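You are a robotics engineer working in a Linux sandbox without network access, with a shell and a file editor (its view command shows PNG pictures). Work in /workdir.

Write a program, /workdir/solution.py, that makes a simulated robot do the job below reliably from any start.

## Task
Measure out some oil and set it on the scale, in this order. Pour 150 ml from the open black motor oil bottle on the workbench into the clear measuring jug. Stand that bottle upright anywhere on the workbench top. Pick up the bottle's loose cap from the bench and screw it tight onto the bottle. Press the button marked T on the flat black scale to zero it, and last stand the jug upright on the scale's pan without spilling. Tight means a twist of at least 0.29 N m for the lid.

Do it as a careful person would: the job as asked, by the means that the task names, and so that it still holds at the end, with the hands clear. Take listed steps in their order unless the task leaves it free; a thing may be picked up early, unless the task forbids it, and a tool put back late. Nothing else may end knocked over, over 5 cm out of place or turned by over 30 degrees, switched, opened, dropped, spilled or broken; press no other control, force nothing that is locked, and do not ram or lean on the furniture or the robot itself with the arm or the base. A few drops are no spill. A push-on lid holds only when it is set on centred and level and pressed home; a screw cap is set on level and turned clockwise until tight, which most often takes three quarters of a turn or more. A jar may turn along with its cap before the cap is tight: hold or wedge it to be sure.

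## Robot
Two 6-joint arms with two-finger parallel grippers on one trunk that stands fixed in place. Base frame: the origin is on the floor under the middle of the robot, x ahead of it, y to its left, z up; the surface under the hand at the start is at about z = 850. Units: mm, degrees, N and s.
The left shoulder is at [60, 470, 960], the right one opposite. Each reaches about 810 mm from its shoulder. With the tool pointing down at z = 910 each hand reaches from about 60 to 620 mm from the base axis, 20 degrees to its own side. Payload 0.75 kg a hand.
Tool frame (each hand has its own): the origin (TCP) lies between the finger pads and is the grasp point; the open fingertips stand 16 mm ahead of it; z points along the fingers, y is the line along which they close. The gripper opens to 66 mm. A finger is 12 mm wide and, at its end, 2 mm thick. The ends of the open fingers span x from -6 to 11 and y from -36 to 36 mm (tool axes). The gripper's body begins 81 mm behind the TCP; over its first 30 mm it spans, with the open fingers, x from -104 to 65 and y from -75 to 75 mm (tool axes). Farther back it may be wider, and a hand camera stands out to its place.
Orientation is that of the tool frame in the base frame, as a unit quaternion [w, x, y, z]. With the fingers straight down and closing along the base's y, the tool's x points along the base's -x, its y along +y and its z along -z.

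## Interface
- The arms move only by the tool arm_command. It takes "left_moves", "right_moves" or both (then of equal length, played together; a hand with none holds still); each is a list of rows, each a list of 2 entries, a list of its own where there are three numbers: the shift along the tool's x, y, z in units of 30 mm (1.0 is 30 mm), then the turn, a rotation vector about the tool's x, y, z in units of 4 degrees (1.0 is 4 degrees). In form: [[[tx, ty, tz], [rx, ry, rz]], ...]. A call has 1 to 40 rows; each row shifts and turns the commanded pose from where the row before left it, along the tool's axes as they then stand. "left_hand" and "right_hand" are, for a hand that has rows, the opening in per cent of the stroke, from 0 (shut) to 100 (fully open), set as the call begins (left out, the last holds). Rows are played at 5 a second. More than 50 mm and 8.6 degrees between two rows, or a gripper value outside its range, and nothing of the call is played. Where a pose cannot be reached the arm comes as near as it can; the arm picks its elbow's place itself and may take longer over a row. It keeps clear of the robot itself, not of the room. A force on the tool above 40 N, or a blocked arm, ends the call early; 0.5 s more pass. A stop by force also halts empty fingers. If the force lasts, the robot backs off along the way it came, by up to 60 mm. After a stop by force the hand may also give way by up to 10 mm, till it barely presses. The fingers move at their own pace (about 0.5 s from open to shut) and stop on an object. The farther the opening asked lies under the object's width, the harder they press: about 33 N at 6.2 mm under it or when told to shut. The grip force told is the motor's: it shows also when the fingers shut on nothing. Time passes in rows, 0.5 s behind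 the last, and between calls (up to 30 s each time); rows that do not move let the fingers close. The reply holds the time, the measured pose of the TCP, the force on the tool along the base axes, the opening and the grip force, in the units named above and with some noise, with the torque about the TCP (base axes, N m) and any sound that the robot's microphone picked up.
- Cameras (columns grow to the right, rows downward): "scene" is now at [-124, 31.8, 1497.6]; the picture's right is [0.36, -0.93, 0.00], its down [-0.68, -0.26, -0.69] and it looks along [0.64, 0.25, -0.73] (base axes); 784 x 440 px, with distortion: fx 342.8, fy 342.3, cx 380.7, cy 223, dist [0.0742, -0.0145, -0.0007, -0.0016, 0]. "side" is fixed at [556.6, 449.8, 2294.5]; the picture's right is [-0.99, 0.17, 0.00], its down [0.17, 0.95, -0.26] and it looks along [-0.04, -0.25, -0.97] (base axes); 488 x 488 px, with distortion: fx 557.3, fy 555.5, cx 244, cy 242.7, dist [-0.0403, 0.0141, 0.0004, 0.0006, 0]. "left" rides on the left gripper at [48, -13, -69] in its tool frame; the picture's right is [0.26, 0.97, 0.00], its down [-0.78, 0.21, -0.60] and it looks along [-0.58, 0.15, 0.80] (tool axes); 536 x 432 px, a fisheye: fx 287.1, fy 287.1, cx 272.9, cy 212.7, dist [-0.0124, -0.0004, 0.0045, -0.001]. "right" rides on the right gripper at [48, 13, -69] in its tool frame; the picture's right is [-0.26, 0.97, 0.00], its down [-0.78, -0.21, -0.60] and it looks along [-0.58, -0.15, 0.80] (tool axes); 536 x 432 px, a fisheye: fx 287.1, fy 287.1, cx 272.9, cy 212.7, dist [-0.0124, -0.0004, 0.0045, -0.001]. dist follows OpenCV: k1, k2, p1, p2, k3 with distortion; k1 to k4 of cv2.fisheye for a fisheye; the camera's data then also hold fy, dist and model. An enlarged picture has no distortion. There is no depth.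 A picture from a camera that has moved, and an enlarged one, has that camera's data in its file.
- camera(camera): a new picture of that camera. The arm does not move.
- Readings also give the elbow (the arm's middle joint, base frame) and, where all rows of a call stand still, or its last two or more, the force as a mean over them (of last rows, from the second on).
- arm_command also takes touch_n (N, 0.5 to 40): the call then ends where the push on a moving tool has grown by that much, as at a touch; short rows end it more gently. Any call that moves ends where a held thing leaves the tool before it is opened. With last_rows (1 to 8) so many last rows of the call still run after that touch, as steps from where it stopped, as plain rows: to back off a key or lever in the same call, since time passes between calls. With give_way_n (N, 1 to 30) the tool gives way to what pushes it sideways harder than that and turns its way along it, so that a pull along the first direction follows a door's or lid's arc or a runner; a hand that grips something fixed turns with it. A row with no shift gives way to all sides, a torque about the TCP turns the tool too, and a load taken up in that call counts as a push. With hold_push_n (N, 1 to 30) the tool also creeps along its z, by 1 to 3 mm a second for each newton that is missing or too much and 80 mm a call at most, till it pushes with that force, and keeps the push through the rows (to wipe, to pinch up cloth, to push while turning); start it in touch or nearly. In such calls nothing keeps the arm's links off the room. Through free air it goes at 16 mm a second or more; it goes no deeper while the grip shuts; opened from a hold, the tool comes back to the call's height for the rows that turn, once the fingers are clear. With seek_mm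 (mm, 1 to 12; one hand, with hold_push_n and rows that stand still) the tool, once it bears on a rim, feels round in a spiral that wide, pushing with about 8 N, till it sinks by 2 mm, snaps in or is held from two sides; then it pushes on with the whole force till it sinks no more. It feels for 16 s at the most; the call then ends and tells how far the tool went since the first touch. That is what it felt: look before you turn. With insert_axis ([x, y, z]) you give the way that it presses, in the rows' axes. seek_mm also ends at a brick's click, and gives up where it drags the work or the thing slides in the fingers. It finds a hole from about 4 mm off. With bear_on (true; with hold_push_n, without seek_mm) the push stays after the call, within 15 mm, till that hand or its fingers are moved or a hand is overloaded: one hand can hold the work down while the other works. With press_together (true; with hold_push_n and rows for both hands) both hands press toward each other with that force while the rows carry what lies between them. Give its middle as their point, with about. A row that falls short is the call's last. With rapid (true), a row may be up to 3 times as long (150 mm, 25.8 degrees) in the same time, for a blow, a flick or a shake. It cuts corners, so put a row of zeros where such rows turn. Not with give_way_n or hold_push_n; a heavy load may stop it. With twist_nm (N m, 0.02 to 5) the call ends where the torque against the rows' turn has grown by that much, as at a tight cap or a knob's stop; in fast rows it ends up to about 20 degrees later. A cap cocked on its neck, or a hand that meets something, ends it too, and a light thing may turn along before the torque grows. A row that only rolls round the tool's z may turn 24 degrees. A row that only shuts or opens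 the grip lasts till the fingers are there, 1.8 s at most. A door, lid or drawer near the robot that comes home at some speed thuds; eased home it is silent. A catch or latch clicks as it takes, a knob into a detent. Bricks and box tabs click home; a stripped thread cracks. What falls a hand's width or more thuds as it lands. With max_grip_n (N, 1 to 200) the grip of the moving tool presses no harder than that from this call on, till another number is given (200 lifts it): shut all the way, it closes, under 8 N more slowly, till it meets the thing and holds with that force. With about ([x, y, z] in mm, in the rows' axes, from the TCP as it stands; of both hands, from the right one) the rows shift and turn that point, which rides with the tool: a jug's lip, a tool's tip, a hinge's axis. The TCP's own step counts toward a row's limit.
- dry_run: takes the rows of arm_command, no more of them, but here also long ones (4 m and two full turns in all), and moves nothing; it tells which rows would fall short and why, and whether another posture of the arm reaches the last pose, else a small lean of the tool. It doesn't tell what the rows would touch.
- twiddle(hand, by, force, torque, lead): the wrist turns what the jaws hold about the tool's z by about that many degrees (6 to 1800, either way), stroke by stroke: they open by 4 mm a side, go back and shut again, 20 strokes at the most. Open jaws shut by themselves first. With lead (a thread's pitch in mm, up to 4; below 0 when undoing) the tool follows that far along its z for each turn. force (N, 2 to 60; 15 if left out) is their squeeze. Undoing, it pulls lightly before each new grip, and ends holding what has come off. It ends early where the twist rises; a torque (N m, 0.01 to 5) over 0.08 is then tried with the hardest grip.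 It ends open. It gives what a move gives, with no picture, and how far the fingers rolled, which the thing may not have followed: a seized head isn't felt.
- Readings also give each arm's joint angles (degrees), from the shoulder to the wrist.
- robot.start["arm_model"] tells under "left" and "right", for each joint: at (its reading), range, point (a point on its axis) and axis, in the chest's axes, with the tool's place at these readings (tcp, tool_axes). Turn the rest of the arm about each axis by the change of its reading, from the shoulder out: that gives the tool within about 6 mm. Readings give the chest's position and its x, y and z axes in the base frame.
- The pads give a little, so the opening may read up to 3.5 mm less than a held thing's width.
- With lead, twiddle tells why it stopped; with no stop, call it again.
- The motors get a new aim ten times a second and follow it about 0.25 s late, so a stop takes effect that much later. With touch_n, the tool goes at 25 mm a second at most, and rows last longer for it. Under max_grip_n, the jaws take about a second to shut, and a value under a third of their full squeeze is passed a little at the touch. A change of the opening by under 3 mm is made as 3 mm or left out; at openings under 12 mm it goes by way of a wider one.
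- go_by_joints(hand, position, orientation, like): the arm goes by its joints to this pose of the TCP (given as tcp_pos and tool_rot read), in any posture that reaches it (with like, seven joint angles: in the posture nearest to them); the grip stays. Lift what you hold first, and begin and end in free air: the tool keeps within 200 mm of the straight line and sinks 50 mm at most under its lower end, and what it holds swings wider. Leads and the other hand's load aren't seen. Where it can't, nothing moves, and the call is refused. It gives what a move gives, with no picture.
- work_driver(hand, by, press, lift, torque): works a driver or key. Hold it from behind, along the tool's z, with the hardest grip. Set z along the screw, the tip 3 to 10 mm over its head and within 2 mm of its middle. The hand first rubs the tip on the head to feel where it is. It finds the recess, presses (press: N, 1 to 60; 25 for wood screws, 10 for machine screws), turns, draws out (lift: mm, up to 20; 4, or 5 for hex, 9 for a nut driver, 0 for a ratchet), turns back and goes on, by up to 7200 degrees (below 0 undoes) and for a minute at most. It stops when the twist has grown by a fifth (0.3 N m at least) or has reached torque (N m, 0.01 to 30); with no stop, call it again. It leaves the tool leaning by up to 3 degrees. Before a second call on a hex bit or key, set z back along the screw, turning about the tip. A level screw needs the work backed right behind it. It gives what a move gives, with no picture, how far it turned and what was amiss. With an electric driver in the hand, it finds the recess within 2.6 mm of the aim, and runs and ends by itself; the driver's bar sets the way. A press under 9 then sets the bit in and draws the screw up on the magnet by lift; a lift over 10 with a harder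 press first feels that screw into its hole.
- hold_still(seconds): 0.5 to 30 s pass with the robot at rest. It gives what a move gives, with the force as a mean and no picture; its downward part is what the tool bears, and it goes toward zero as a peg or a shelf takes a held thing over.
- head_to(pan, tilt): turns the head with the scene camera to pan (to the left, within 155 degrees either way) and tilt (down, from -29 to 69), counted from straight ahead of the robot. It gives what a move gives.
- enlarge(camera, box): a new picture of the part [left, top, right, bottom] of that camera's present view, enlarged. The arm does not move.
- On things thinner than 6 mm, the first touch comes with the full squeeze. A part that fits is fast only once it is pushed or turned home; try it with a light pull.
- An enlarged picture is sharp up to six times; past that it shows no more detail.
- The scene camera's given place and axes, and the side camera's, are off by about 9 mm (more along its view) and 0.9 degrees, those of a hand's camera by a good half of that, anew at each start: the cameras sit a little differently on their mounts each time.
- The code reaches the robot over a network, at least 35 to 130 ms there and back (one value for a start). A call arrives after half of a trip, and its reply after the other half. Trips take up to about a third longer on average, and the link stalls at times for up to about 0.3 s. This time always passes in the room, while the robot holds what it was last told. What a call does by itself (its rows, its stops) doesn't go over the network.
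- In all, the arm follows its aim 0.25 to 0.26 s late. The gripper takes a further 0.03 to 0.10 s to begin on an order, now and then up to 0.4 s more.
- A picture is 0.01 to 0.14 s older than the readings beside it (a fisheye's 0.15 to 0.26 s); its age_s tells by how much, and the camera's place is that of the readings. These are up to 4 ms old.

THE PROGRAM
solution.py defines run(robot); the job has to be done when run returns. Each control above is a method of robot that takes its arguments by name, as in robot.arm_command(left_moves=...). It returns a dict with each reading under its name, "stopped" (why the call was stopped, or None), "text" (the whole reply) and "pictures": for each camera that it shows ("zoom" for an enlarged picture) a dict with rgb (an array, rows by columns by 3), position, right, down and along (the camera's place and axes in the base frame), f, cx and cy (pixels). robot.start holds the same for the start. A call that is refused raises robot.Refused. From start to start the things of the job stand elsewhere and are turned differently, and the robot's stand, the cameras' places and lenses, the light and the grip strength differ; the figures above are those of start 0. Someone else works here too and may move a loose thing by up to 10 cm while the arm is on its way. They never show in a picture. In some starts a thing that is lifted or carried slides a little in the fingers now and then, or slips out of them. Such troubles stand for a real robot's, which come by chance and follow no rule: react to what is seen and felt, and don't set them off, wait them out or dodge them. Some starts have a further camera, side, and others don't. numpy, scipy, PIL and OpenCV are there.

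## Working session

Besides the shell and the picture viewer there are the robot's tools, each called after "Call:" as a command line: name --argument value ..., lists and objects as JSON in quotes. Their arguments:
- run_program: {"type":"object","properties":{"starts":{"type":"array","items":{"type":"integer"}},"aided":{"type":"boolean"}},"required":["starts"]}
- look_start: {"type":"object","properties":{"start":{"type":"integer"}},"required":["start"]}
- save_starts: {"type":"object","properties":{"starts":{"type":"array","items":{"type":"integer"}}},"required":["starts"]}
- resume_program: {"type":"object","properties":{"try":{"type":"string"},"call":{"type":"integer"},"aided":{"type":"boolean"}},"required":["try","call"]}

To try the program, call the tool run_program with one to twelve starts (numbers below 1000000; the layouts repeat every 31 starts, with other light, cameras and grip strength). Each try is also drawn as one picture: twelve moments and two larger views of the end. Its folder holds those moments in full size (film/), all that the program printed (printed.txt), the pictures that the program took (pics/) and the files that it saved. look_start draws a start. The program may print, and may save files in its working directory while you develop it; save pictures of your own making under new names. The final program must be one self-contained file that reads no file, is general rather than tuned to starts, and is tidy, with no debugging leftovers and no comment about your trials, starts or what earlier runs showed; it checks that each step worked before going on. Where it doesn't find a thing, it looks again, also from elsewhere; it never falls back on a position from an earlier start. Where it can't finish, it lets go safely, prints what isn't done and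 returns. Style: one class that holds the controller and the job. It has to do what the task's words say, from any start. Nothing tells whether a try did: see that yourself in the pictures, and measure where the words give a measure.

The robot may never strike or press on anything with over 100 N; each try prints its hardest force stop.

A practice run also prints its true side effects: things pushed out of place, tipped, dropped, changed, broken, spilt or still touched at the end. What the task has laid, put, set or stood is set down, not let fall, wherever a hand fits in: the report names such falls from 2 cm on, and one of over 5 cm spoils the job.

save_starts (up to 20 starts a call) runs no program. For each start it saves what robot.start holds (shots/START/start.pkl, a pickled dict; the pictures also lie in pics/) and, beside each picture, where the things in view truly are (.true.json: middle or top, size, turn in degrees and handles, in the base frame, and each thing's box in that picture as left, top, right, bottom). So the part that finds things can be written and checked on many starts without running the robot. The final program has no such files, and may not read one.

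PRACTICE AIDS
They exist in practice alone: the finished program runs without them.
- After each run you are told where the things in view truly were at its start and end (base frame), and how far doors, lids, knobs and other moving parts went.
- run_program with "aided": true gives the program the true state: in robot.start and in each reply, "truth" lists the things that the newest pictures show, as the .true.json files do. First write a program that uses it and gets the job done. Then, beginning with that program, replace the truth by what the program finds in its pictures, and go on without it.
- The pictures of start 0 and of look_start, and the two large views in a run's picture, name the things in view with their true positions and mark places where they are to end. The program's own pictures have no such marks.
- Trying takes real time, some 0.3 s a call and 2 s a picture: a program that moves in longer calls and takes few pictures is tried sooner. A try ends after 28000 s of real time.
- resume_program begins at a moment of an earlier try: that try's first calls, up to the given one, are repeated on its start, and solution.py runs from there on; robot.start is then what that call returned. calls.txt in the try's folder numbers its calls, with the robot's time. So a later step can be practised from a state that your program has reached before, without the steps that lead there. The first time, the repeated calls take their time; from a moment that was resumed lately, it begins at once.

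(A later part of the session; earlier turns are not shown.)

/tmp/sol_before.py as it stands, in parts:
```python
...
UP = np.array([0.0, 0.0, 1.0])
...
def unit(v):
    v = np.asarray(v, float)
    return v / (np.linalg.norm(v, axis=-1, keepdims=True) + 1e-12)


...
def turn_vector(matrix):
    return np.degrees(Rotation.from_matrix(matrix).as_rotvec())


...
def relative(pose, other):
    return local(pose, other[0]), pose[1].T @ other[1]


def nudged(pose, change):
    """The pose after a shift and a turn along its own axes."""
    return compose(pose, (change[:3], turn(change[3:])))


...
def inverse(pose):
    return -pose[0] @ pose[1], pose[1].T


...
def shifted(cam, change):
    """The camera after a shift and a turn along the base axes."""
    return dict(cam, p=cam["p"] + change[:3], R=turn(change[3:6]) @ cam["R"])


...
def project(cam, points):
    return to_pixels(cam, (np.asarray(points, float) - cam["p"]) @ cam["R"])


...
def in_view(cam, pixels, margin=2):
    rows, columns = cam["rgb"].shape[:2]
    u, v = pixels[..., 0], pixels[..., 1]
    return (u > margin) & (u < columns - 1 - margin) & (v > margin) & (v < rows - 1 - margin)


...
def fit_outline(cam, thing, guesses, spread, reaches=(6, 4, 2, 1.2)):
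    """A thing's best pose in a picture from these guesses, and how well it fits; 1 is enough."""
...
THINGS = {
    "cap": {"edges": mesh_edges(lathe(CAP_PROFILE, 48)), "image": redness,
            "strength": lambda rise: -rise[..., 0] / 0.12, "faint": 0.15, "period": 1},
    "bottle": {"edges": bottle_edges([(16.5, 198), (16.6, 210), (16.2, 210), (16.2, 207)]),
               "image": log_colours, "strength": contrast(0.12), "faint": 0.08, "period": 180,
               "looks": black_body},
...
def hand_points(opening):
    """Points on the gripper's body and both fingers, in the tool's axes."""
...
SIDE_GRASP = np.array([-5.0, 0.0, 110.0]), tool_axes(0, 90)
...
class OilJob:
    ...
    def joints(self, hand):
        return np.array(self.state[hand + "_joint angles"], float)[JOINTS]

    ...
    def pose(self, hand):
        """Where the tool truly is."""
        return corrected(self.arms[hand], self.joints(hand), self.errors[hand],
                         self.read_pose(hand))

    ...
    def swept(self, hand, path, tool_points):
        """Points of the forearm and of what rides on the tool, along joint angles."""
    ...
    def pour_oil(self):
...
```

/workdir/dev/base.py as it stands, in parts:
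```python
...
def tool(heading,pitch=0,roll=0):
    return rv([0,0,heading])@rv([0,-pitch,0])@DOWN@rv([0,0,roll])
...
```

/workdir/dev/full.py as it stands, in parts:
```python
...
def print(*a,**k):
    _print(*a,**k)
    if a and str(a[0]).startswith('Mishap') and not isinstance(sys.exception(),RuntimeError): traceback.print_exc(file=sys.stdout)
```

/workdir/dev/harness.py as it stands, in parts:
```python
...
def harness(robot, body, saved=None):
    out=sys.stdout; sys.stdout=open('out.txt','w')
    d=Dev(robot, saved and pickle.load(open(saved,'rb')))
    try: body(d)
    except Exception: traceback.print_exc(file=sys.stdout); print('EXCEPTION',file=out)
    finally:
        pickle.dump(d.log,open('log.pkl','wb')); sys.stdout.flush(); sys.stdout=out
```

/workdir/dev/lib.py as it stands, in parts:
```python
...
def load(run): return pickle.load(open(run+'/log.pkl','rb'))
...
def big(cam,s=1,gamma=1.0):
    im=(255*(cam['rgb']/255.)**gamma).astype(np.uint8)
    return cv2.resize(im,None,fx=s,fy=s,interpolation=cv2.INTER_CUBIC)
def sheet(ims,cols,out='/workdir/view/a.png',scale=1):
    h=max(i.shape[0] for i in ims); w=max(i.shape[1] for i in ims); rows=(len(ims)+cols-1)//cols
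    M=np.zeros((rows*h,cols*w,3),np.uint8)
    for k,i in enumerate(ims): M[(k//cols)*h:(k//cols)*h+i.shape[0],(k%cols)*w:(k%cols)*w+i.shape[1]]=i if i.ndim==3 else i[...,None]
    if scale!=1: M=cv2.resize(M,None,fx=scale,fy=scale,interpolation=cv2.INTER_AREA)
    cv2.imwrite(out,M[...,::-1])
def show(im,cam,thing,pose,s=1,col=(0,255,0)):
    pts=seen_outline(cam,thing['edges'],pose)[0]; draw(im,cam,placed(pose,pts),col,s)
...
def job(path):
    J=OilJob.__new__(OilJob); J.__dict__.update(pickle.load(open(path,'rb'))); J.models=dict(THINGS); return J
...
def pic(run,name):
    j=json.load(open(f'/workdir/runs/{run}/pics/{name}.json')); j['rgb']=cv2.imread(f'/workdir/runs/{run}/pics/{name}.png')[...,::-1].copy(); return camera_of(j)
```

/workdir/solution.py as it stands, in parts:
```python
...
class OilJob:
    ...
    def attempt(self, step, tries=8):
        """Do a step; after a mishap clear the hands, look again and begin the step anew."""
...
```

View /workdir/view/a.png

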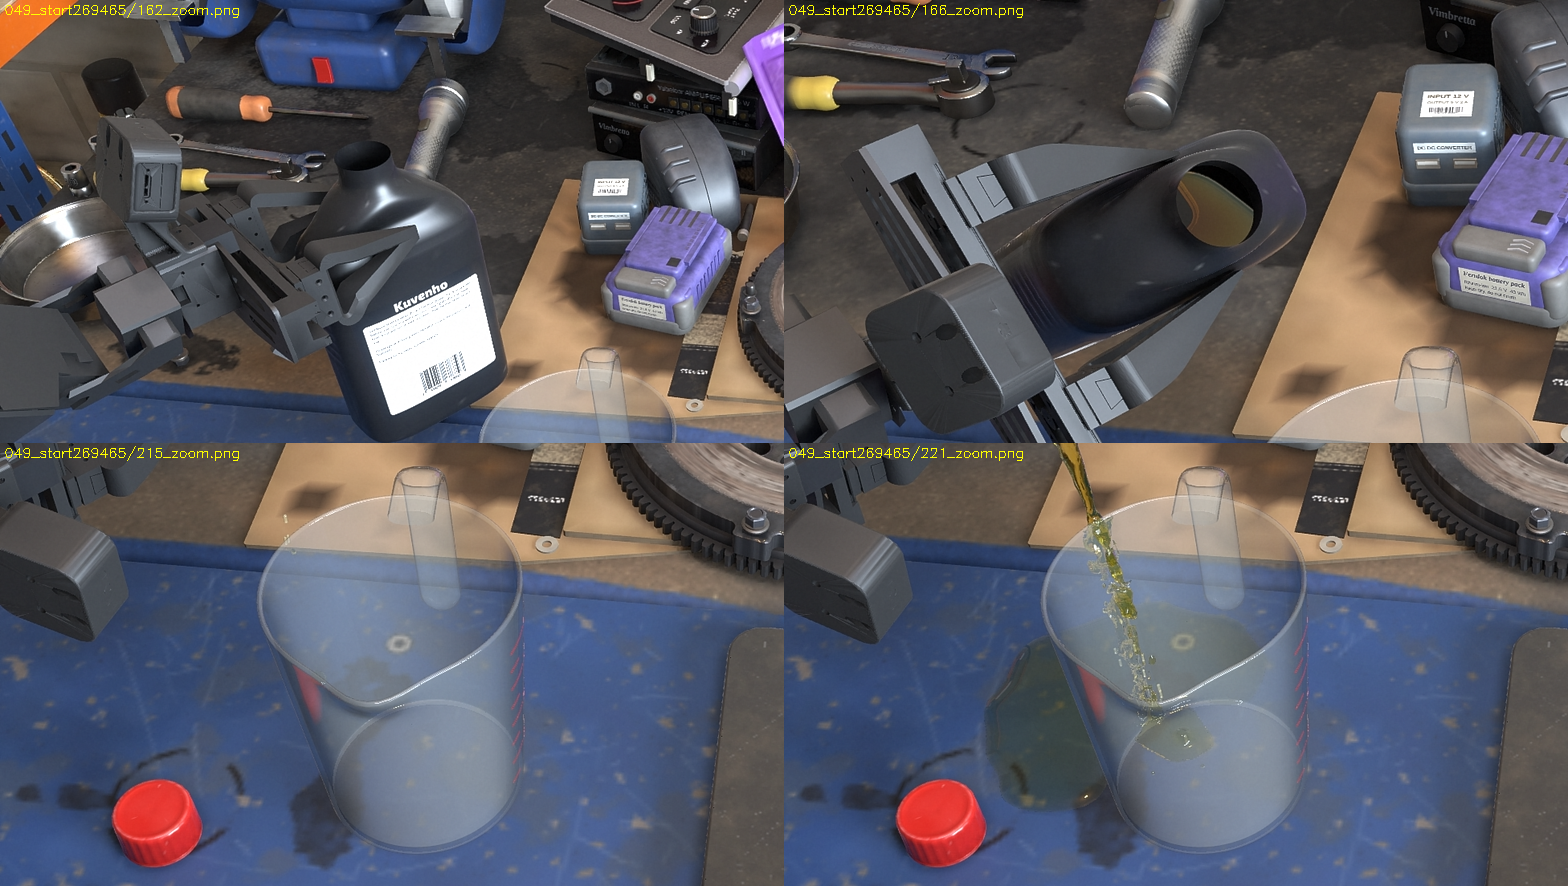

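```bash
cd /workdir && cp solution.py final_049.py && cat > dev/e24.py <<'EOF'
def body(d):
    d.attempt(d.prepare); d.attempt(d.pour_oil, 1)
def run(robot): harness(robot, body)
EOF
dev/b.sh dev/e24.py; cat src/30_fit.py | sed -n 1,200p
```

```text
built


# ---------------------------------------------------------------- fitting outlines

def mesh_edges(grid):
    """Convex edges of a mesh of rings: middles, vectors and the normals of the two faces."""
    after = np.roll(grid, -1, 1)
    normals = unit(np.cross(after[:-1] - grid[1:], after[1:] - grid[:-1]))
    centres = (grid[:-1] + grid[1:] + after[:-1] + after[1:]) / 4
    kinds = [(grid[:-1], grid[1:], np.roll(normals, 1, 1), normals,
              centres - np.roll(centres, 1, 1)),
             (grid[1:-1], after[1:-1], normals[:-1], normals[1:], centres[1:] - centres[:-1])]
    edges = [np.stack([(a + b) / 2, b - a, n, m], -2)[((m - n) * step).sum(-1) > 1e-6]
             for a, b, n, m, step in kinds]
    return np.concatenate(edges)


def finer(table, step):
    """A table of rows that begin with a radius and a height, filled in to this spacing."""
    table = np.array(table, float)
    parts = [np.linspace(a, b, int(np.hypot(*(b - a)[:2]) / step) + 1, endpoint=False)
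             for a, b in zip(table[:-1], table[1:])]
    return np.concatenate(parts + [table[-1:]])


def rounded(table, count=72, step=3.0):
    """Rings from rows of half length, height, half width and corner radius, from the bottom up."""
    around = level(np.r_[0, np.arange(0.5, 360), 360])
    rings = []
    for length, z, width, corner in finer(table, step):
        ring = np.sign(around.round(9)) * [length - corner, width - corner, 0] + corner * around
        way = np.r_[0, np.cumsum(np.linalg.norm(np.diff(ring, axis=0), axis=1))]
        marks = np.linspace(0, way[-1], count, endpoint=False)
        rings.append(np.stack([np.interp(marks, way, v) for v in ring.T], -1) + z * UP)
    return np.array(rings)


def lathe(profile, count=72, step=3.0):
    """The rings of a round thing with this profile of radii and heights."""
    return rounded([(r, z, r, r) for r, z in profile], count, step)


def outline(edges, eye):
    """Points, outward normals and lengths of the line where a mesh turns away from the eye."""
    sight = unit(eye - edges[:, 0])
    a, b = (edges[:, 2] * sight).sum(1), (edges[:, 3] * sight).sum(1)
    on = a * b < 0
    edges, sight = edges[on], sight[on]
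    normals = unit(np.abs(b[on, None]) * edges[:, 2] + np.abs(a[on, None]) * edges[:, 3])
    lengths = np.abs((np.cross(normals, sight) * edges[:, 1]).sum(1))
    keep = lengths > 0.2
    return edges[keep, 0], normals[keep], lengths[keep]


def sample(image, uv):
    uv = np.asarray(uv, np.float32)
    flat = uv.reshape(-1, uv.shape[-2], 2)
    values = cv2.remap(image, flat[..., 0], flat[..., 1], cv2.INTER_LINEAR,
                       borderMode=cv2.BORDER_REPLICATE)
    return values.reshape(uv.shape[:-1] + image.shape[2:])


def seen_outline(cam, edges, pose):
    """The outline within a picture: own points, pixels, normals, pixels a mm and lengths."""
    points, normals, lengths = outline(edges, local(pose, cam["p"]))
    uv = project(cam, placed(pose, points))
    along = np.cross(normals, unit(points - local(pose, cam["p"])))
    tangents = project(cam, placed(pose, points + 0.1 * along)) - uv
    outward = project(cam, placed(pose, points + 0.1 * normals)) - uv
    across = unit(tangents[:, ::-1] * [1, -1])
    scale = (across * outward).sum(1) * 10
    inside = in_view(cam, uv, 4)
    return [v[inside] for v in (points, uv, across * np.sign(scale)[:, None], np.abs(scale),
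                                lengths)]


def hidden(cam, points):
    """Which points lie behind the camera's blockers."""
    blockers = cam.get("blockers", np.empty((0, 3))) - cam["p"]
    sights = points - cam["p"]
    depths = unit(sights) @ blockers.T
    return (((blockers ** 2).sum(1) - depths ** 2 < 11 ** 2)
            & (depths < np.linalg.norm(sights, axis=1)[:, None] - 8)).any(1)


def find_edges(image, uv, across, reach, strength):
    """How many pixels outward the best edge lies from each point, and how strong it is."""
    steps = np.linspace(-1, 1, 2 * int(np.max(reach, initial=2)) + 9)
    offsets = steps * (np.reshape(reach, (-1, 1)) + 1.5)
    spots = uv[:, None] + offsets[..., None] * across[:, None]
    sideways = across[:, None, ::-1] * [1, -1]
    rise = sum(sample(image, spots + side + across[:, None])
               - sample(image, spots + side - across[:, None])
               for side in (-1.5 * sideways, 0, 1.5 * sideways)) / 3
    power = strength(rise)
    peaks = (power[:, 1:-1] >= power[:, :-2]) & (power[:, 1:-1] > power[:, 2:])
    rated = power[:, 1:-1] * peaks * np.exp(-1.2 * steps[1:-1] ** 2)
    rows, best = np.arange(len(uv)), rated.argmax(1) + 1
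    fine = peak_offset(power[rows, best - 1], power[rows, best], power[rows, best + 1])
    shift = offsets[rows, best] + np.clip(fine, -1, 1) * (offsets[:, 1] - offsets[:, 0])
    return shift, power[rows, best] * (rated.max(1, initial=0) > 0)


def edge_directions(image, faint):
    """Each pixel's edge direction at twice its angle, with a length that nears 1 on clear edges."""
    du, dv = (cv2.Sobel(image, cv2.CV_32F, *order, scale=0.25).reshape(*image.shape[:2], -1)
              for order in ((1, 0), (0, 1)))
    field = np.stack([(du * du - dv * dv).sum(-1), (2 * du * dv).sum(-1)], -1)
    return field / ((du * du + dv * dv).sum(-1) + faint ** 2)[..., None]


def doubled(across):
    u, v = across.T
    return np.c_[u * u - v * v, 2 * u * v]


def agreement(cam, thing, field, pose):
    """How well a thing's outline lies along the edges of a picture; 1 is enough."""
    points, uv, across, _, lengths = seen_outline(cam, thing["edges"], pose)
    if len(uv) < 8:
        return 0.0
    shown = lengths * ~hidden(cam, placed(pose, points))
    whole = outline(thing["edges"], local(pose, cam["p"]))[2].sum()
    along = (sample(field, uv) * doubled(across)).sum(1)
    return float(along @ shown / max(shown.sum(), whole / 2) / 0.38)


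def snap_outline(cam, thing, image, pose, spread, reaches):
    """Draw a thing's outline onto the nearest edges; also gives the share of it that meets one."""
    spread, change = np.array(spread, float), np.zeros(6)
    free = np.flatnonzero(spread > 0)
    for reach in reaches:
        now = nudged(pose, change)
        points, uv, across, scale, lengths = seen_outline(cam, thing["edges"], now)
        if len(uv) < 8:
            return pose, 0.0
        shift, power = find_edges(image, uv, across, reach * scale, thing["strength"])
        moves = [project(cam, placed(nudged(pose, change + 0.1 * step), points)) - uv
                 for step in np.eye(6)[free]]
        slopes, misses = 10 * (np.array(moves) * across).sum(-1).T / scale[:, None], shift / scale
        shown = lengths * ~hidden(cam, placed(now, points))
        trust, step = shown * np.clip(power, 0, 1), np.zeros(len(free))
        for width in reach * np.array([1.0, 0.6, 0.4, 0.3, 0.25, 0.25]):
            w = trust / (1 + ((misses - slopes @ step) / width) ** 2) ** 2 / 2
            step = np.linalg.solve((slopes.T * w) @ slopes + np.diag(spread[free] ** -2),
                                   (slopes.T * w) @ misses - change[free] / spread[free] ** 2)
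        change[free] += step
    met = trust @ (np.abs(misses - slopes @ step) < 0.7)
    return nudged(pose, change), met / max(shown.sum(), lengths.sum() / 2)


def fit_outline(cam, thing, guesses, spread, reaches=(6, 4, 2, 1.2)):
    """A thing's best pose in a picture from these guesses, and how well it fits; 1 is enough."""
    image = thing["image"](cam["rgb"])
    field = blur(edge_directions(image, thing["faint"]), 0.6)
    poses, shares = zip(*[snap_outline(cam, thing, image, guess, spread, reaches)
                          for guess in guesses])
    fits = np.array([agreement(cam, thing, field, pose) for pose in poses])
    merits = fits / 5 + shares
    best = np.argmax(merits > merits.max() - 0.02)
    return poses[best], float(fits[best])


def search(cam, thing, x_range, y_range, step, count, z=BENCH_Z):
    """The best separate standing poses in an area, by how their outlines lie along edges."""
    grid = level_grid(x_range, y_range, z, step)
    field = edge_directions(thing["image"](cam["rgb"]), thing["faint"])
    per_mm = cam["f"][0] / np.linalg.norm(grid.mean((0, 1)) - cam["p"])
    field = blur(field, max(0.4 * step * per_mm, 0.6))
    found = []
    for rows in np.array_split(grid, 1 + int(np.ptp(x_range) / 110), 0):
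        for block in np.array_split(rows, 1 + int(np.ptp(y_range) / 110), 1):
            spots = block.reshape(-1, 3)
            middle = spots.mean(0)
            for yaw in np.arange(0, thing["period"], 2 * step):
                pose = standing(middle, yaw, z)
                points, uv, across, _, lengths = seen_outline(cam, thing["edges"], pose)
                if len(uv) < 20:
                    continue
                way = np.cumsum(lengths)
                pick = np.searchsorted(way, np.linspace(0, 0.999, 150) * way[-1])
                points, uv = placed(pose, points[pick]), uv[pick]
                slopes = np.array([project(cam, points + axis) - uv for axis in np.eye(3)[:2]])
                values = sample(field, uv + np.tensordot((spots - middle)[:, :2], slopes, 1))
                scores = values.reshape(len(spots), -1) @ doubled(across[pick]).ravel()
                found.append((scores.max(), spots[scores.argmax()], yaw))
    best = []
    for _, spot, yaw in sorted(found, key=lambda entry: -entry[0]):
        if len(best) < count and all(np.linalg.norm(spot - other[0]) > 30 for other in best):
            best.append(standing(spot, yaw, z))
    return best
```

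Call:
run_program --starts '[269465]' --aided true

```text
start 269465: the program ran to its end; ended at 280 s after 199 calls; force stops 0; side effects: oil is still touched; picture: runs/050_start269465/film.png
truly, at the start (base frame, mm): motor oil bottle middle [437.0, 499.0, 961.0], turned 116.0 degrees; measuring jug middle [366.0, 196.0, 922.0], turned 5.0 degrees; parts scale tare button middle [264.0, -95.0, 869.0], slid to -0.0 (shut 0.0, open 2.0); parts scale pan top [368.0, -40.0, 868.0], turned -90.0 degrees; lid middle [300.0, 320.0, 861.0], turned -90.0 degrees; spare purple pack release button middle [553.0, -652.0, 892.0], slid to -0.0 (shut 0.0, open 3.0); battery terminal clamp middle [582.0, -408.0, 859.0], turned -98.0 degrees; terminal clamp bolt middle [581.0, -388.0, 861.0], turned to -0.0 degrees (shut 0.0, open 720.0); red box flap middle [577.0, -390.0, 851.0], turned -90.0 degrees; round cream release button middle [624.0, -386.0, 900.0], slid to -0.0 (shut 0.0, open 4.0); plastic tag middle [531.0, -269.0, 851.0], turned -90.0 degrees; spare purple pack middle [600.0, -645.0, 875.0], turned -82.0 degrees
truly, at the end (base frame, mm): motor oil bottle middle [477.0, 344.0, 1055.0], turned 140.0 degrees; measuring jug middle [366.0, 196.0, 922.0], turned 5.0 degrees; workbench top top [730.0, -170.0, 850.0], turned -90.0 degrees; parts scale tare button middle [264.0, -95.0, 869.0], slid to -0.0 (shut 0.0, open 2.0); parts scale pan top [368.0, -40.0, 868.0], turned -90.0 degrees; purple battery pack release button middle [623.0, 216.0, 895.0], slid to -0.0 (shut 0.0, open 3.0); lid middle [300.0, 320.0, 861.0], turned -90.0 degrees; small washer middle [524.0, 160.0, 853.0], turned -90.0 degrees; black card end middle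 [565.0, 168.0, 853.0], turned to 0.0 degrees (shut 0.0, open 150.0); purple battery pack middle [669.0, 206.0, 878.0], turned -102.0 degrees; cover bolt middle [609.0, 125.0, 884.0], turned -90.0 degrees; flattened wiper sleeve middle [630.0, 166.0, 853.0], turned -90.0 degrees; spare cover bolt middle [530.0, 590.0, 863.0], turned -90.0 degrees; grey voltage converter middle [746.0, 271.0, 881.0], turned -82.0 degrees; black card end middle [697.0, 165.0, 853.0], turned to 0.0 degrees (shut 0.0, open 150.0); cover bolt middle [520.0, 36.0, 884.0], turned -90.0 degrees
truly, parts that move: parts scale tare button slides from 0 (shut) to 2 (open) mm: -0 at the start, -0 to -0 on the way, -0 at the end; spare purple pack release button slides from 0 (shut) to 3 (open) mm: -0 at the start, -0 to -0 on the way, -0 at the end; terminal clamp bolt turns from 0 (shut) to 720 (open) degrees: -0 at the start, -0 to -0 on the way, -0 at the end; round cream release button slides from 0 (shut) to 4 (open) mm: -0 at the start, -0 to -0 on the way, -0 at the end; vice jaw slides from 0 (shut) to 80 (open) mm: 0 at the start, 0 to 0 on the way, 0 at the end; vice screw bar turns from 0 (shut) to 200 (open) degrees: 0 at the start, 0 to 0 on the way, 0 at the end; purple battery pack release button slides from 0 (shut) to 3 (open) mm: -0 at the start, -0 to -0 on the way, -0 at the end; black card end turns from 0 (shut) to 150 (open) degrees: 0 at the start, 0 to 0 on the way, 0 at the end
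```

```bash
cd /workdir && cp final_049.py solution.py; grep -n "check_held\|~ part\|Mishap\|Poured\|=== \|TEXT" runs/050_start269465/out.txt | cut -c1-220 | head -60; sed -n '/^#12[3-9] /,/^#150 /p' runs/050_start269465/out.txt | cut -c1-200 | head -50
```

```text
1:=== STEP prepare t 0.0 real 0
24:=== END prepare True {'mot': ([437.0, 499.0, 961.0], 116.0, 0), 'mea': ([366.0, 196.0, 922.0], 5.0, 0), 'par': ([350.0, -40.0, 859.0], -90.0, 0), 'lid': ([300.0, 320.0, 861.0], -90.0, 0)}
25:=== BELIEF {}
27:=== STEP pour_oil t 122.3 real 145
61:   ~ part [4, 1.5, 4] n=6 [ 437.2  493.3 1090.3] 1.90
62:   > check_held bottle at [438.7 494.2 875.2] tilt 0.4 tcp-in-thing [ -0.6  -1.7 216.2] slid 3 o=33.2
69:   ~ part [4, 1.5, 4] n=6 [ 425.1  301.  1092.7] 1.76
70:   > check_held bottle at [422.9 301.6 876.5] tilt 0.4 tcp-in-thing [ -1.5  -2.7 214.9] slid 2 o=33.2
99:   ~ part [4, 1.5, 4] n=6 [420.3 307.4 989.5] 1.53
100:   > check_held bottle at [423.8 303.8 879.4] tilt 0.2 tcp-in-thing [ -4.5   0.2 108.8] slid 1 o=56.8
103:   ~ part [4, 1.5, 4] n=6 [ 472.1  343.9 1054.8] 1.89
104:   > check_held bottle at [475.9 340.8 946. ] tilt 0.2 tcp-in-thing [ -4.5   0.5 108.7] slid 0 o=56.8
108:   ~ part [4, 1.5, 4] n=6 [ 429.4  293.2 1051.8] 1.90
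109:   > check_held bottle at [489.9 356.7 987.5] tilt 53.9 tcp-in-thing [ -1.6  -1.5 109.8] slid 4 o=56.8
160:Poured about 152 ml.
162:   ~ part [4, 1.5, 4] n=6 [ 432.5  285.4 1054.1] 1.80
163:   > check_held bottle at [492.7 353.3 992.3] tilt 54.9 tcp-in-thing [ -1.2  -1.3 109.5] slid 1 o=56.8
165:=== END pour_oil True {'mot': ([477.0, 343.0, 1055.0], 140.0, 1), 'mea': ([366.0, 196.0, 922.0], 5.0, 0), 'par': ([350.0, -40.0, 859.0], -90.0, 0), 'lid': ([300.0, 320.0, 861.0], -90.0, 0)}
166:=== BELIEF {'cap': ([302.2, 313.6, 850.0], 0), 'bottle': ([423.5, 303.1, 850.0], -38), 'jug': ([351.6, 189.0, 850.0], 5), 'scale': ([351.4, -45.4, 850.0], 0)}
#125 t=211.4 go_by_joints l n=0  p=[ 423.7  304.9 1136.1] q=[ 12.1 -24.2 137.  -58.3 -33.4  47.3] F=[11.5, -6.1, 2.6] M=[0.14, 0.2, 0.41] o=66.0 g=0.1
#126 t=212.8 arm_command l n=4  p=[ 418.7  306.4 1100.8] q=[ 11.8 -20.9 143.  -47.9 -40.6  34.8] F=[0.2, -1.3, 7.3] M=[0.32, 0.26, 0.27] o=66.0 g=0.0
   ~ refit bottle head fit=1.73 moved=0.4,1.1 at [423.4 302.8]
#128 t=214.5 arm_command l n=4  p=[ 420.2  306.7 1070.5] q=[ 11.9 -16.  146.2 -41.7 -46.7  26.9] F=[1.6, 1.5, 7.7] M=[0.31, 0.31, 0.16] o=66.0 g=0.1
#129 t=215.8 arm_command l n=3  p=[ 419.1  305.8 1049.5] q=[ 11.9 -12.4 148.1 -39.3 -51.2  22.2] F=[1.6, -2.7, 9.3] M=[0.34, 0.33, 0.1] o=66.0 g=0.1
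#130 t=217.0 arm_command l n=3  p=[ 420.4  306.5 1030.3] q=[ 11.8  -8.1 149.5 -36.6 -56.   18.4] F=[2.2, -0.3, 8.7] M=[0.31, 0.33, 0.03] o=66.0 g=0.3
#131 t=218.2 arm_command l n=3  p=[ 420.7  305.9 1009.8] q=[ 11.8  -3.6 150.5 -35.2 -60.4  14.8] F=[2.8, -0.2, 8.7] M=[0.33, 0.34, 0.09] o=66.0 g=0.0
#132 t=219.7 arm_command l n=4  p=[419.1 306.2 986. ] q=[ 11.8   2.2 151.8 -33.3 -66.5  10.8] F=[3.6, -1.2, 8.7] M=[0.32, 0.35, 0.06] o=66.0 g=0.1
#133 t=221.2 arm_command l n=4  p=[420.5 306.9 960.1] q=[ 11.7   9.5 152.  -31.9 -73.3   7.3] F=[3.4, -0.3, 9.2] M=[0.31, 0.38, 0.0] o=66.0 g=0.0
#134 t=223.3 arm_command l n=6 {'left_hand': 0.0} p=[420.1 306.4 960.1] q=[ 11.8   9.8 152.1 -31.6 -73.8   6.7] F=[5.6, -0.7, 7.8] M=[0.32, 0.3, -0.05] o=56.8 g=23.9
#135 t=224.7 arm_command l n=4  p=[419.3 305.5 980.1] q=[ 11.8   3.2 151.7 -33.5 -66.7  10.9] F=[-2.1, -0.8, -19.1] M=[-0.27, -0.34, -0.05] o=56.8 g=23.7
#136 t=225.7 arm_command l n=2  p=[420.3 307.  988.2] q=[ 11.8   1.9 151.7 -32.9 -66.3  10.9] F=[0.5, 1.4, -16.4] M=[0.08, 0.11, -0.04] o=56.8 g=23.6
   ~ part [4, 1.5, 4] n=6 [420.3 307.4 989.5] 1.53
   > check_held bottle at [423.8 303.8 879.4] tilt 0.2 tcp-in-thing [ -4.5   0.2 108.8] slid 1 o=56.8
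   ~ refit jug head fit=1.54 moved=0.1,0.1 at [351.6 189. ]
#139 t=231.0 arm_command l n=10  p=[ 472.4  344.1 1054.7] q=[  0.   -3.8 137.5 -55.1 -56.5  32.4] F=[-13.5, -2.7, -2.6] M=[0.23, 0.25, 0.4] o=56.8 g=24.0
   ~ part [4, 1.5, 4] n=6 [ 472.1  343.9 1054.8] 1.89
   > check_held bottle at [475.9 340.8 946. ] tilt 0.2 tcp-in-thing [ -4.5   0.5 108.7] slid 0 o=56.8
   ~ refit jug head fit=1.66 moved=0.3,0.2 at [351.7 188.8]
#142 t=237.4 arm_command l n=24  p=[ 432.4  290.1 1048.9] q=[ 14.5  -8.6 145.1 -36.5 -51.5 -33.8] F=[14.5, -1.7, -11.4] M=[-0.19, 0.16, -0.13] o=56.8 g=23.7
#143 t=238.2 arm_command l n=1  p=[ 430.3  289.7 1050.8] q=[ 14.6  -9.1 145.2 -36.8 -51.6 -34.1] F=[14.1, -2.9, -9.3] M=[-0.03, 0.46, 0.2] o=56.8 g=24.4
   ~ part [4, 1.5, 4] n=6 [ 429.4  293.2 1051.8] 1.90
   > check_held bottle at [489.9 356.7 987.5] tilt 53.9 tcp-in-thing [ -1.6  -1.5 109.8] slid 4 o=56.8
   > read_jug t=238.2 tilt=53.94 V=0.0
#146 t=241.0 arm_command l n=6  p=[ 434.7  291.9 1050.7] q=[ 13.6  -8.7 144.4 -38.5 -51.1 -44.9] F=[-12.6, 2.4, -4.0] M=[-0.4, 0.11, 0.02] o=56.8 g=24.1
#147 t=241.8 arm_command l n=1  p=[ 437.1  292.6 1048. ] q=[ 13.6  -7.8 144.3 -37.7 -51.9 -47.6] F=[-13.5, 2.3, -1.4] M=[0.16, 0.49, 0.15] o=56.8 g=24.1
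   > read_jug t=241.8 tilt=67.75 V=0.0
#149 t=242.9 arm_command l n=1  p=[ 438.2  293.4 1046. ] q=[ 13.3  -7.7 144.1 -38.5 -51.3 -48.3] F=[-3.2, 2.0, -11.7] M=[-0.43, -0.12, -0.27] o=56.8 g=24.1
   > read_jug t=242.9 tilt=69.13 V=0.0
#151 t=244.0 arm_command l n=1  p=[ 438.4  294.1 1047.7] q=[ 13.3  -7.7 144.1 -37.9 -51.7 -50.2] F=[9.3, -2.7, -3.1] M=[0.23, 0.55, 0.17] o=56.8 g=23.7
   > read_jug t=244.0 tilt=70.53 V=0.0
#153 t=245.1 arm_command l n=1  p=[ 437.4  294.3 1047.8] q=[ 13.   -7.6 144.2 -38.7 -52.4 -51.4] F=[-0.8, -1.9, 3.4] M=[-0.04, 0.45, 0.25] o=56.8 g=24.2
   > read_jug t=245.1 tilt=72.21 V=0.0
#155 t=246.1 arm_command l n=1  p=[ 438.2  295.7 1045. ] q=[ 12.8  -7.5 144.3 -38.8 -52.  -52.5] F=[-2.9, -0.4, -3.3] M=[-0.53, -0.06, -0.09] o=56.8 g=24.1
   > read_jug t=246.1 tilt=73.24 V=0.0
#157 t=247.2 arm_command l n=1  p=[ 439.8  296.2 1047. ] q=[ 12.7  -7.4 144.1 -38.4 -52.3 -54.4] F=[-11.9, 4.1, -0.7] M=[0.15, 0.49, 0.13] o=56.8 g=23.8
   > read_jug t=247.2 tilt=74.97 V=0.0
#159 t=248.3 arm_command l n=1  p=[ 439.3  295.2 1046.8] q=[ 12.8  -7.1 144.1 -38.5 -52.8 -56.2] F=[0.5, 0.3, 3.2] M=[-0.06, 0.46, 0.21] o=56.8 g=23.6
   > read_jug t=248.3 tilt=76.68 V=0.0
#161 t=249.4 arm_command l n=1  p=[ 438.8  294.4 1044.3] q=[ 12.7  -7.  144.1 -39.2 -52.5 -57.2] F=[-0.9, -2.6, 1.7] M=[-0.19, 0.23, 0.09] o=56.8 g=23.9
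   > read_jug t=249.4 tilt=78.03 V=0.0
#163 t=250.4 arm_command l n=1  p=[ 439.6  296.3 1044.9] q=[ 12.6  -6.9 144.2 -38.5 -52.9 -59.1] F=[10.5, -2.9, -4.7] M=[0.21, 0.52, 0.14] o=56.8 g=23.8
   > read_jug t=250.4 tilt=79.52 V=0.0
#165 t=251.7 arm_command l n=1  p=[ 439.7  295.9 1043.7] q=[ 12.6  -7.1 144.2 -38.9 -52.2 -60.3] F=[-1.2, -1.4, -14.9] M=[-0.07, 0.28, 0.18] o=56.8 g=24.0
   > read_jug t=251.7 tilt=81.00 V=0.0
#167 t=253.0 arm_command l n=1  p=[ 438.4  295.5 1049.7] q=[ 12.6  -7.8 144.  -39.1 -52.4 -61.2] F=[2.3, 1.0, -16.4] M=[-0.41, -0.09, -0.12] o=56.8 g=24.4
   > read_jug t=253.0 tilt=82.40 V=0.0
#169 t=254.2 arm_command l n=1  p=[ 439.2  295.4 1051.4] q=[ 12.5  -7.8 143.7 -39.5 -52.3 -62.5] F=[-3.2, -0.7, -13.4] M=[-0.31, 0.06, 0.04] o=56.8 g=23.6
   > read_jug t=254.2 tilt=84.11 V=0.0
#171 t=255.2 arm_command l n=1  p=[ 440.2  296.6 1049.8] q=[ 12.4  -7.9 143.7 -39.6 -51.6 -64. ] F=[6.4, 1.7, -15.5] M=[-0.37, -0.16, -0.25] o=56.8 g=23.8
```

```bash
cd /workdir && sed -n 1,159p src/40_things.py; cat src/20_geom.py | grep -n "^def " ; ls runs/050_start269465; cat dev/lib.py | head -40
```

```text
# ---------------------------------------------------------------- the things

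def redness(rgb):
    rgb = blur(rgb, 0.8)
    return ((rgb[..., 0] - rgb[..., 1:].max(-1)) / (rgb.max(-1) + 25))[..., None]


def log_colours(rgb):
    return blur(np.log(rgb + 20.0), 0.8)


def contrast(full):
    return lambda rise: np.linalg.norm(rise, axis=-1) / full


def jug_edges():
    """A tapered beaker with its spout toward -x and a flat hook of a handle toward +x."""
    wall = lathe([(0.1, 0), (48, 0), (48.8, 1.5), (JUG_RADIUS, JUG_HEIGHT),
                  (JUG_RADIUS - 1.5, JUG_HEIGHT), (JUG_RADIUS - 1.7, JUG_HEIGHT - 3)], 96)
    angles = np.arange(96) * 360 / 96
    spout = np.clip(1 - np.abs(angles - 180) / 36, 0, 1) ** 1.6
    rise = np.clip((wall[..., 2] - 107) / (JUG_HEIGHT - 107), 0, 1) ** 2
    wall += 14.3 * (spout * rise)[..., None] * level(angles)
    path = np.insert(finer([(57, 133), (80, 132), (90, 125), (93, 112), (92, 70), (89, 34)], 3),
                     1, 0, axis=1)
    normals = np.cross([0, 1, 0], unit(np.gradient(path, axis=0)))
    around = level(np.arange(16) * 22.5)
    handle = path[:, None] + 4.5 * around[:, :1] * normals[:, None] + 11 * around * [0, 1, 0]
    floor = lathe([(46.5, 1.5), (47, 2.5), (0.1, 2.5)], 96, 50)
    return np.concatenate([mesh_edges(part) for part in (wall, handle, floor)])


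def bottle_edges(neck):
    """A flat bottle that is long in x, up to a round top with this profile."""
    body = [(0.1, 0, 0.1, 0.1), (53, 0, 24, 15), (56.5, 2, 27, 17), (58.1, 6, 28.5, 18.5),
            (58.1, 135, 28.5, 18.5), (57.7, 148, 27.8, 18.5), (54.3, 158, 26.8, 19.5),
            (43, 170, 23.7, 19.3), (30.3, 182, 22, 18), (19, 192, 18.8, 17)]
    return mesh_edges(rounded(body + [(r, z, r, r) for r, z in neck], 96))


def scale_edges():
    """The rims of a flat slab, of its display and of its button, which lie toward -x."""
    def rim(length, width, corner, z, count):
        return rounded([(length - 4, z - 0.5, width - 4, 0.1), (length, z, width, corner),
                        (0.1, z, 0.1, 0.1)], count, 200)

    parts = (rim(110, 85, 20, PAN_Z, 240), rim(12, 30, 0.5, PAN_Z, 64) + DISPLAY * [1, 1, 0],
             rim(9, 9, 9, BUTTON[2], 24) + BUTTON * [1, 1, 0])
    return np.concatenate([mesh_edges(part) for part in parts])


def lit_display(shades):
    """Whether a scale is much brighter at its display than around it."""
    spots = DISPLAY + level_grid((-9, 9), (-27, 27), 0, 3.0)
    return np.median(shades(spots)) > 1.6 * np.median(shades(spots + [32, 0, 0]))


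def black_body(shades):
    """Whether a bottle is much darker below its shoulder than the bench round its foot."""
    around = level(np.arange(0, 360, 5))[None]
    body = around * [40, 12, 0] + UP * np.arange(120, 160, 5)[:, None, None]
    return np.percentile(shades(body), 30) < 0.8 * np.median(shades(around * [95, 70, 0]))


CAP_HEIGHT, CAP_TIGHT_Z = 22.0, 205.0
MOUTH_Z, MOUTH_RADIUS = 223.0, 16.6
JUG_HEIGHT, JUG_RADIUS = 145.0, 59.1
PAN_Z = 18.0
PAN, DISPLAY, BUTTON = np.array([[18, 0, PAN_Z], [-86, 0, PAN_Z], [-86, -55, PAN_Z + 3]])
CAP_PROFILE = np.array([(0.1, 0), (19.8, 0), (19.8, 1.5), (19.4, 2), (19.3, 20.3),
                        (18, CAP_HEIGHT), (0.1, CAP_HEIGHT)])
THINGS = {
    "cap": {"edges": mesh_edges(lathe(CAP_PROFILE, 48)), "image": redness,
            "strength": lambda rise: -rise[..., 0] / 0.12, "faint": 0.15, "period": 1},
    "bottle": {"edges": bottle_edges([(16.5, 198), (16.6, 210), (16.2, 210), (16.2, 207)]),
               "image": log_colours, "strength": contrast(0.12), "faint": 0.08, "period": 180,
               "looks": black_body},
    "jug": {"edges": jug_edges(), "image": log_colours, "strength": contrast(0.06),
            "faint": 0.04, "period": 360},
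    "scale": {"edges": scale_edges(), "image": log_colours, "strength": contrast(0.12),
              "faint": 0.08, "period": 360, "looks": lit_display}}
CAPPED = dict(THINGS["bottle"], edges=bottle_edges(
    [(16.5, 198), *(CAP_PROFILE[3:] + [0, CAP_TIGHT_Z])]))
FILLED = dict(THINGS["jug"], edges=np.concatenate([THINGS["jug"]["edges"], mesh_edges(lathe(
    [(0.1, 4.5), (47.4, 4.5), (48.9, 25), (0.1, 25)], 96, 50))]))
MOUTH = dict(THINGS["bottle"], edges=mesh_edges(lathe(
    [(16.7, 205), (16.7, 210), (16.3, 210), (16.3, 199), (22, 197)])))
GRIPS = {"cap": (62, (33, 43)), "bottle": (66, (28, 43)), "jug": (38, (0.3, 12))}  # open, shut
FOUND = {"cap": 1.0, "bottle": 1.0, "jug": 0.85, "scale": 1.0}  # the clear jug shows less
FLAT_SIDES = (52, 62)
SOLIDS = {"cap": [(-20, 20, 20, 0, 22, 20)],
          "bottle": [(-58.5, 58.5, 29, 0, 165, 15), (-45, 45, 25, 0, 182, 18),
                     (-30, 30, 22, 0, 194, 18), (-20, 20, 20, 0, 230, 20)],
          "jug": [(-60, 60, 60, 0, 145, 60), (-74, 0, 20, 110, 145, 15), (0, 101, 12, 25, 140, 3)],
          "scale": [(-110, 110, 85, 0, 21, 15)]}


def refit(thing, cam, pose, offsets=()):
    """The pose of a standing thing close to a guess, and how well it fits; 1 is enough."""
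    guesses = [(pose[0] + offset, pose[1]) for offset in (0, *offsets)]
    pose, fit = fit_outline(cam, thing, guesses, [8, 8, 0, 0, 0, 6 * (thing["period"] > 1)])
    shades = blur(cam["rgb"].max(-1), 1.0)
    if "looks" in thing and not thing["looks"](
            lambda points: sample(shades, project(cam, placed(pose, points)))):
        fit *= 0.7
    return pose, fit


def locate(thing, cam, guess, span=15.0):
    """Like refit, for a guess that is farther off and may be turned any way."""
    x, y, z = guess[0]
    found = search(cam, thing, (x - span, x + span), (y - span, y + span), 1.5, 1, z)
    return refit(thing, cam, found[0]) if found else (guess, 0.0)


def best_of(fits, enough):
    """The pose that fits best, or None if none fits well enough."""
    pose, fit = max(fits, key=lambda entry: entry[1], default=(None, 0.0))
    return pose if fit >= enough else None


# ---------------------------------------------------------------- room to move

def box_points(low, high, step=14.0):
    """Points on the faces of a box."""
    axes = [np.linspace(a, b, int(np.ceil(abs(b - a) / step)) + 1) for a, b in zip(low, high)]
    points = np.stack(np.meshgrid(*axes), -1).reshape(-1, 3)
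    return points[((points == low) | (points == high)).any(1)]


def hand_points(opening):
    """Points on the gripper's body and both fingers, in the tool's axes."""
    parts = [((-29, 6, -74), (31, 30, -45)), ((-19, 4, -45), (22, 24, -28)),
             ((-11, 2, -28), (15, 16, -8)), ((-6, 0, -8), (11, 6, 16))]
    finger = np.concatenate([box_points(*part) for part in parts]) + [0, opening / 2, 0]
    body = [((-22, -76, -101), (22, 76, -74)), ((-116, -24, -139), (-38, 24, -97)),
            ((20, -30, -96), (65, 30, -69)), ((-42, -42, -235), (42, 42, -101))]
    return np.concatenate([finger, finger * [1, -1, 1]] + [box_points(*part) for part in body])


def solid_distance(pose, solid, points):
    """Distances to an upright block: its ends in x, half width, foot, top and corner radius."""
    start, end, width, foot, top, corner = solid
    d = (np.abs(local(pose, points) - [(start + end) / 2, 0, (foot + top) / 2])
         - [(end - start) / 2 - corner, width - corner, (top - foot) / 2])
    side = np.linalg.norm(np.maximum(d[:, :2], 0), axis=1) + np.minimum(d[:, :2].max(1), 0) - corner
    return (np.hypot(np.maximum(side, 0), np.maximum(d[:, 2], 0))
            + np.minimum(np.maximum(side, d[:, 2]), 0))


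@functools.cache
def thing_points(name):
    """Points all over a thing, in its own axes."""
    points = THINGS[name]["edges"][:, 0]
    return points[np.unique((points / 12).round(), axis=0, return_index=True)[1]]


5:def unit(v):
10:def wrap(angle):
14:def bearing(v):
18:def level(heading):
24:def ring(radius):
29:def at_height(point, z):
33:def turn(vector):
38:def turn_vector(matrix):
42:def tool_axes(heading, lean=0.0, roll=0.0):
47:def placed(pose, points):
52:def local(pose, points):
56:def compose(pose, inner):
60:def relative(pose, other):
64:def nudged(pose, change):
69:def raised(pose, height):
73:def inverse(pose):
77:def heading_of(pose):
81:def tilt_of(pose):
85:def standing(place, yaw=0.0, z=BENCH_Z):
89:def either_way(pose):
94:def blend(a, b, share):
99:def gap(a, b):
106:def camera_of(picture):
114:def shifted(cam, change):
119:def to_pixels(cam, d):
136:def project(cam, points):
140:def rays(cam, pixels):
157:def meet_level(origin, directions, z):
161:def in_view(cam, pixels, margin=2):
167:def blur(image, sigma):
171:def disc(size):
175:def level_grid(x_range, y_range, z, step=1.0):
182:def grid_points(grid, cells):
189:def drape(cams, grid):
207:def arm_of(start, hand):
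223:def arm_chain(arm, joints):
234:def arm_joints(arm, pose, like=None):
254:def joint_torques(arm, joints, force, moment):
263:def joint_friction(arm, joints):
270:def arm_foot(arm, errors):
276:def corrected(arm, joints, errors, pose):
283:def hand_camera(arm, joints, errors, cam):
293:def blueness(image):
297:def paint_pattern(image, seen):
312:def peak_offset(before, at, after):
316:def match_patches(chart, pattern, paint, search, half=24):
338:def bench_misfit(cam, sights, targets):
342:def register(cam, grid, chart):
369:def match_weights(cam, sights, targets):
calls.txt
film
film.png
log.pkl
out.txt
pics
pour_oil.pkl
prepare.pkl
printed.txt
solution.py
import pickle, glob, sys, time
exec(''.join(open(f).read() for f in sorted(glob.glob('/workdir/src/[1-4]*.py'))))
np.set_printoptions(suppress=True,precision=2,linewidth=200)
def load(run): return pickle.load(open(run+'/log.pkl','rb'))
def scene_cam(e,key=None):
    p=e[3]; return shifted(camera_of(p.get('zoom',p.get('scene'))),e[5])
def ring(c,r,z,n=72): return at_height(c,z)+level(np.arange(n)*360/n)*r
def draw(im,cam,P,col=(0,255,0),s=1,dots=True):
    uv=(project(cam,np.reshape(P,(-1,3)))+0.5)*s-0.5
    for u,v in uv:
        if abs(u)<1e4 and abs(v)<1e4: cv2.circle(im,(int(u*16),int(v*16)),14,col,-1,cv2.LINE_AA,4)
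def big(cam,s=1,gamma=1.0):
    im=(255*(cam['rgb']/255.)**gamma).astype(np.uint8)
    return cv2.resize(im,None,fx=s,fy=s,interpolation=cv2.INTER_CUBIC)
def sheet(ims,cols,out='/workdir/view/a.png',scale=1):
    h=max(i.shape[0] for i in ims); w=max(i.shape[1] for i in ims); rows=(len(ims)+cols-1)//cols
    M=np.zeros((rows*h,cols*w,3),np.uint8)
    for k,i in enumerate(ims): M[(k//cols)*h:(k//cols)*h+i.shape[0],(k%cols)*w:(k%cols)*w+i.shape[1]]=i if i.ndim==3 else i[...,None]
    if scale!=1: M=cv2.resize(M,None,fx=scale,fy=scale,interpolation=cv2.INTER_AREA)
    cv2.imwrite(out,M[...,::-1])
def show(im,cam,thing,pose,s=1,col=(0,255,0)):
    pts=seen_outline(cam,thing['edges'],pose)[0]; draw(im,cam,placed(pose,pts),col,s)
def crop(im,uv,h):
    u,v=int(uv[0]),int(uv[1]); P=cv2.copyMakeBorder(im,h,h,h,h,cv2.BORDER_CONSTANT)
    u=min(max(u,0),im.shape[1]); v=min(max(v,0),im.shape[0]); return P[v:v+2*h,u:u+2*h]
exec(''.join(open(f).read() for f in sorted(glob.glob('/workdir/src/[5-9]*.py'))))
def job(path):
    J=OilJob.__new__(OilJob); J.__dict__.update(pickle.load(open(path,'rb'))); J.models=dict(THINGS); return J
def plane(cam,pose,ur,vr,step=0.4,gamma=0.6,grid=20):
    U,V=np.meshgrid(np.arange(*ur,step),np.arange(vr[1],vr[0],-step)); im=drape([cam],placed(pose,np.stack([U,0*U,V],-1)))[0]
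    im=(255*(im.clip(0,255)/255)**gamma).astype(np.uint8).copy(); o=im.copy()
    for u in range(-400,400,grid):
        x=int((u-ur[0])/step); y=int((vr[1]-u)/step)
        cv2.line(o,(x,0),(x,2000),(0,255,0),1); cv2.line(o,(0,y),(2000,y),(0,255,0),1); cv2.putText(im,str(u),(x,10),0,0.35,(255,0,0)); cv2.putText(im,str(u),(0,y),0,0.35,(255,0,0))
    return cv2.addWeighted(im,0.75,o,0.25,0)
ring=lambda r,*a: list(r*level(np.arange(0,360,60))) if not a else at_height(r,a[1])+level(np.arange(72)*5)*a[0]
import json
def pic(run,name):
    j=json.load(open(f'/workdir/runs/{run}/pics/{name}.json')); j['rgb']=cv2.imread(f'/workdir/runs/{run}/pics/{name}.png')[...,::-1].copy(); return camera_of(j)
```

```bash
cd /workdir && cat > dev/v71.py <<'EOF'
exec(open('/workdir/dev/lib.py').read())
R='/workdir/runs/050_start269465'
L=load(R); J=job(R+'/pour_oil.pkl')
byn={e[0]:e for e in L}
print([n for n in byn if 125<n<150])
lie0=None
ims=[]
for n,name in ((137,'158_zoom'),(140,'162_zoom'),(144,'166_zoom')):
    e=byn[n]; J.state.update(e[2]); tool=J.pose('left')
    cam=shifted(pic('049_start269465',name),J.head_error)
    parts=[J.swept('left',[J.joints('left')+J.errors['left'][:6]],hand_points(57))]
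    b=np.concatenate(parts); cam['blockers']=b[in_view(cam,project(cam,b),-20)]
    lie=inverse((np.array([-4.5,0.2,108.8]),SIDE_GRASP[1]))
    edges=THINGS['bottle']['edges']@lie[1].T; edges[:,0]+=lie[0]
    down=unit(-UP@tool[1]*[1,0,1]); th=dict(THINGS['bottle'],edges=edges)
    t=time.time()
    old=[nudged(tool,np.r_[d*down,0,s,0]) for s in (0,7,-7,15,-15,26,-26) for d in range(0,41,8)]
    for lab,g in (('old6',old[:6]),('old',old),('wide',[nudged(tool,np.r_[d*down+[0,0,z],0,s,0]) for s in range(-40,41,8) for d in range(0,90,8) for z in(-10,0,10)])):
        t=time.time(); p,f=fit_outline(cam,th,g,[4,1.5,4,1.5,3,1.5]); r=relative(tool,p)
        print(name,lab,round(f,2),r[0],turn_vector(r[1]),round(time.time()-t,1))
        if lab!='old6':
            im=big(cam,1,0.7); show(im,cam,th,p); ims.append(im)
sheet(ims,2,scale=0.9)
EOF
python3 dev/v71.py
```

```text
[127, 137, 138, 140, 141, 144, 145, 148]
158_zoom old6 1.59 [ 4.77 -1.    2.36] [-0.09  0.04  0.26] 0.6
158_zoom old 1.59 [ 4.77 -1.    2.36] [-0.09  0.04  0.26] 2.8
158_zoom wide 1.59 [ 4.77 -1.    2.36] [-0.09  0.04  0.26] 23.5
162_zoom old6 0.81 [24.84 -0.58  1.07] [-1.01  2.33 -2.78] 0.4
162_zoom old 0.81 [24.84 -0.58  1.07] [-1.01  2.33 -2.78] 2.6
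162_zoom wide 1.79 [54.3  -0.91 -0.24] [0.14 0.69 0.4 ] 22.9
166_zoom old6 0.82 [43.04  0.02 -7.15] [ 0.44  1.8  -0.64] 0.4
166_zoom old 1.06 [42.68  1.14 -4.59] [-0.92 -4.83  0.09] 2.6
166_zoom wide 1.52 [ 32.78   0.91 -11.07] [ 0.19  0.8  -3.13] 24.0
```

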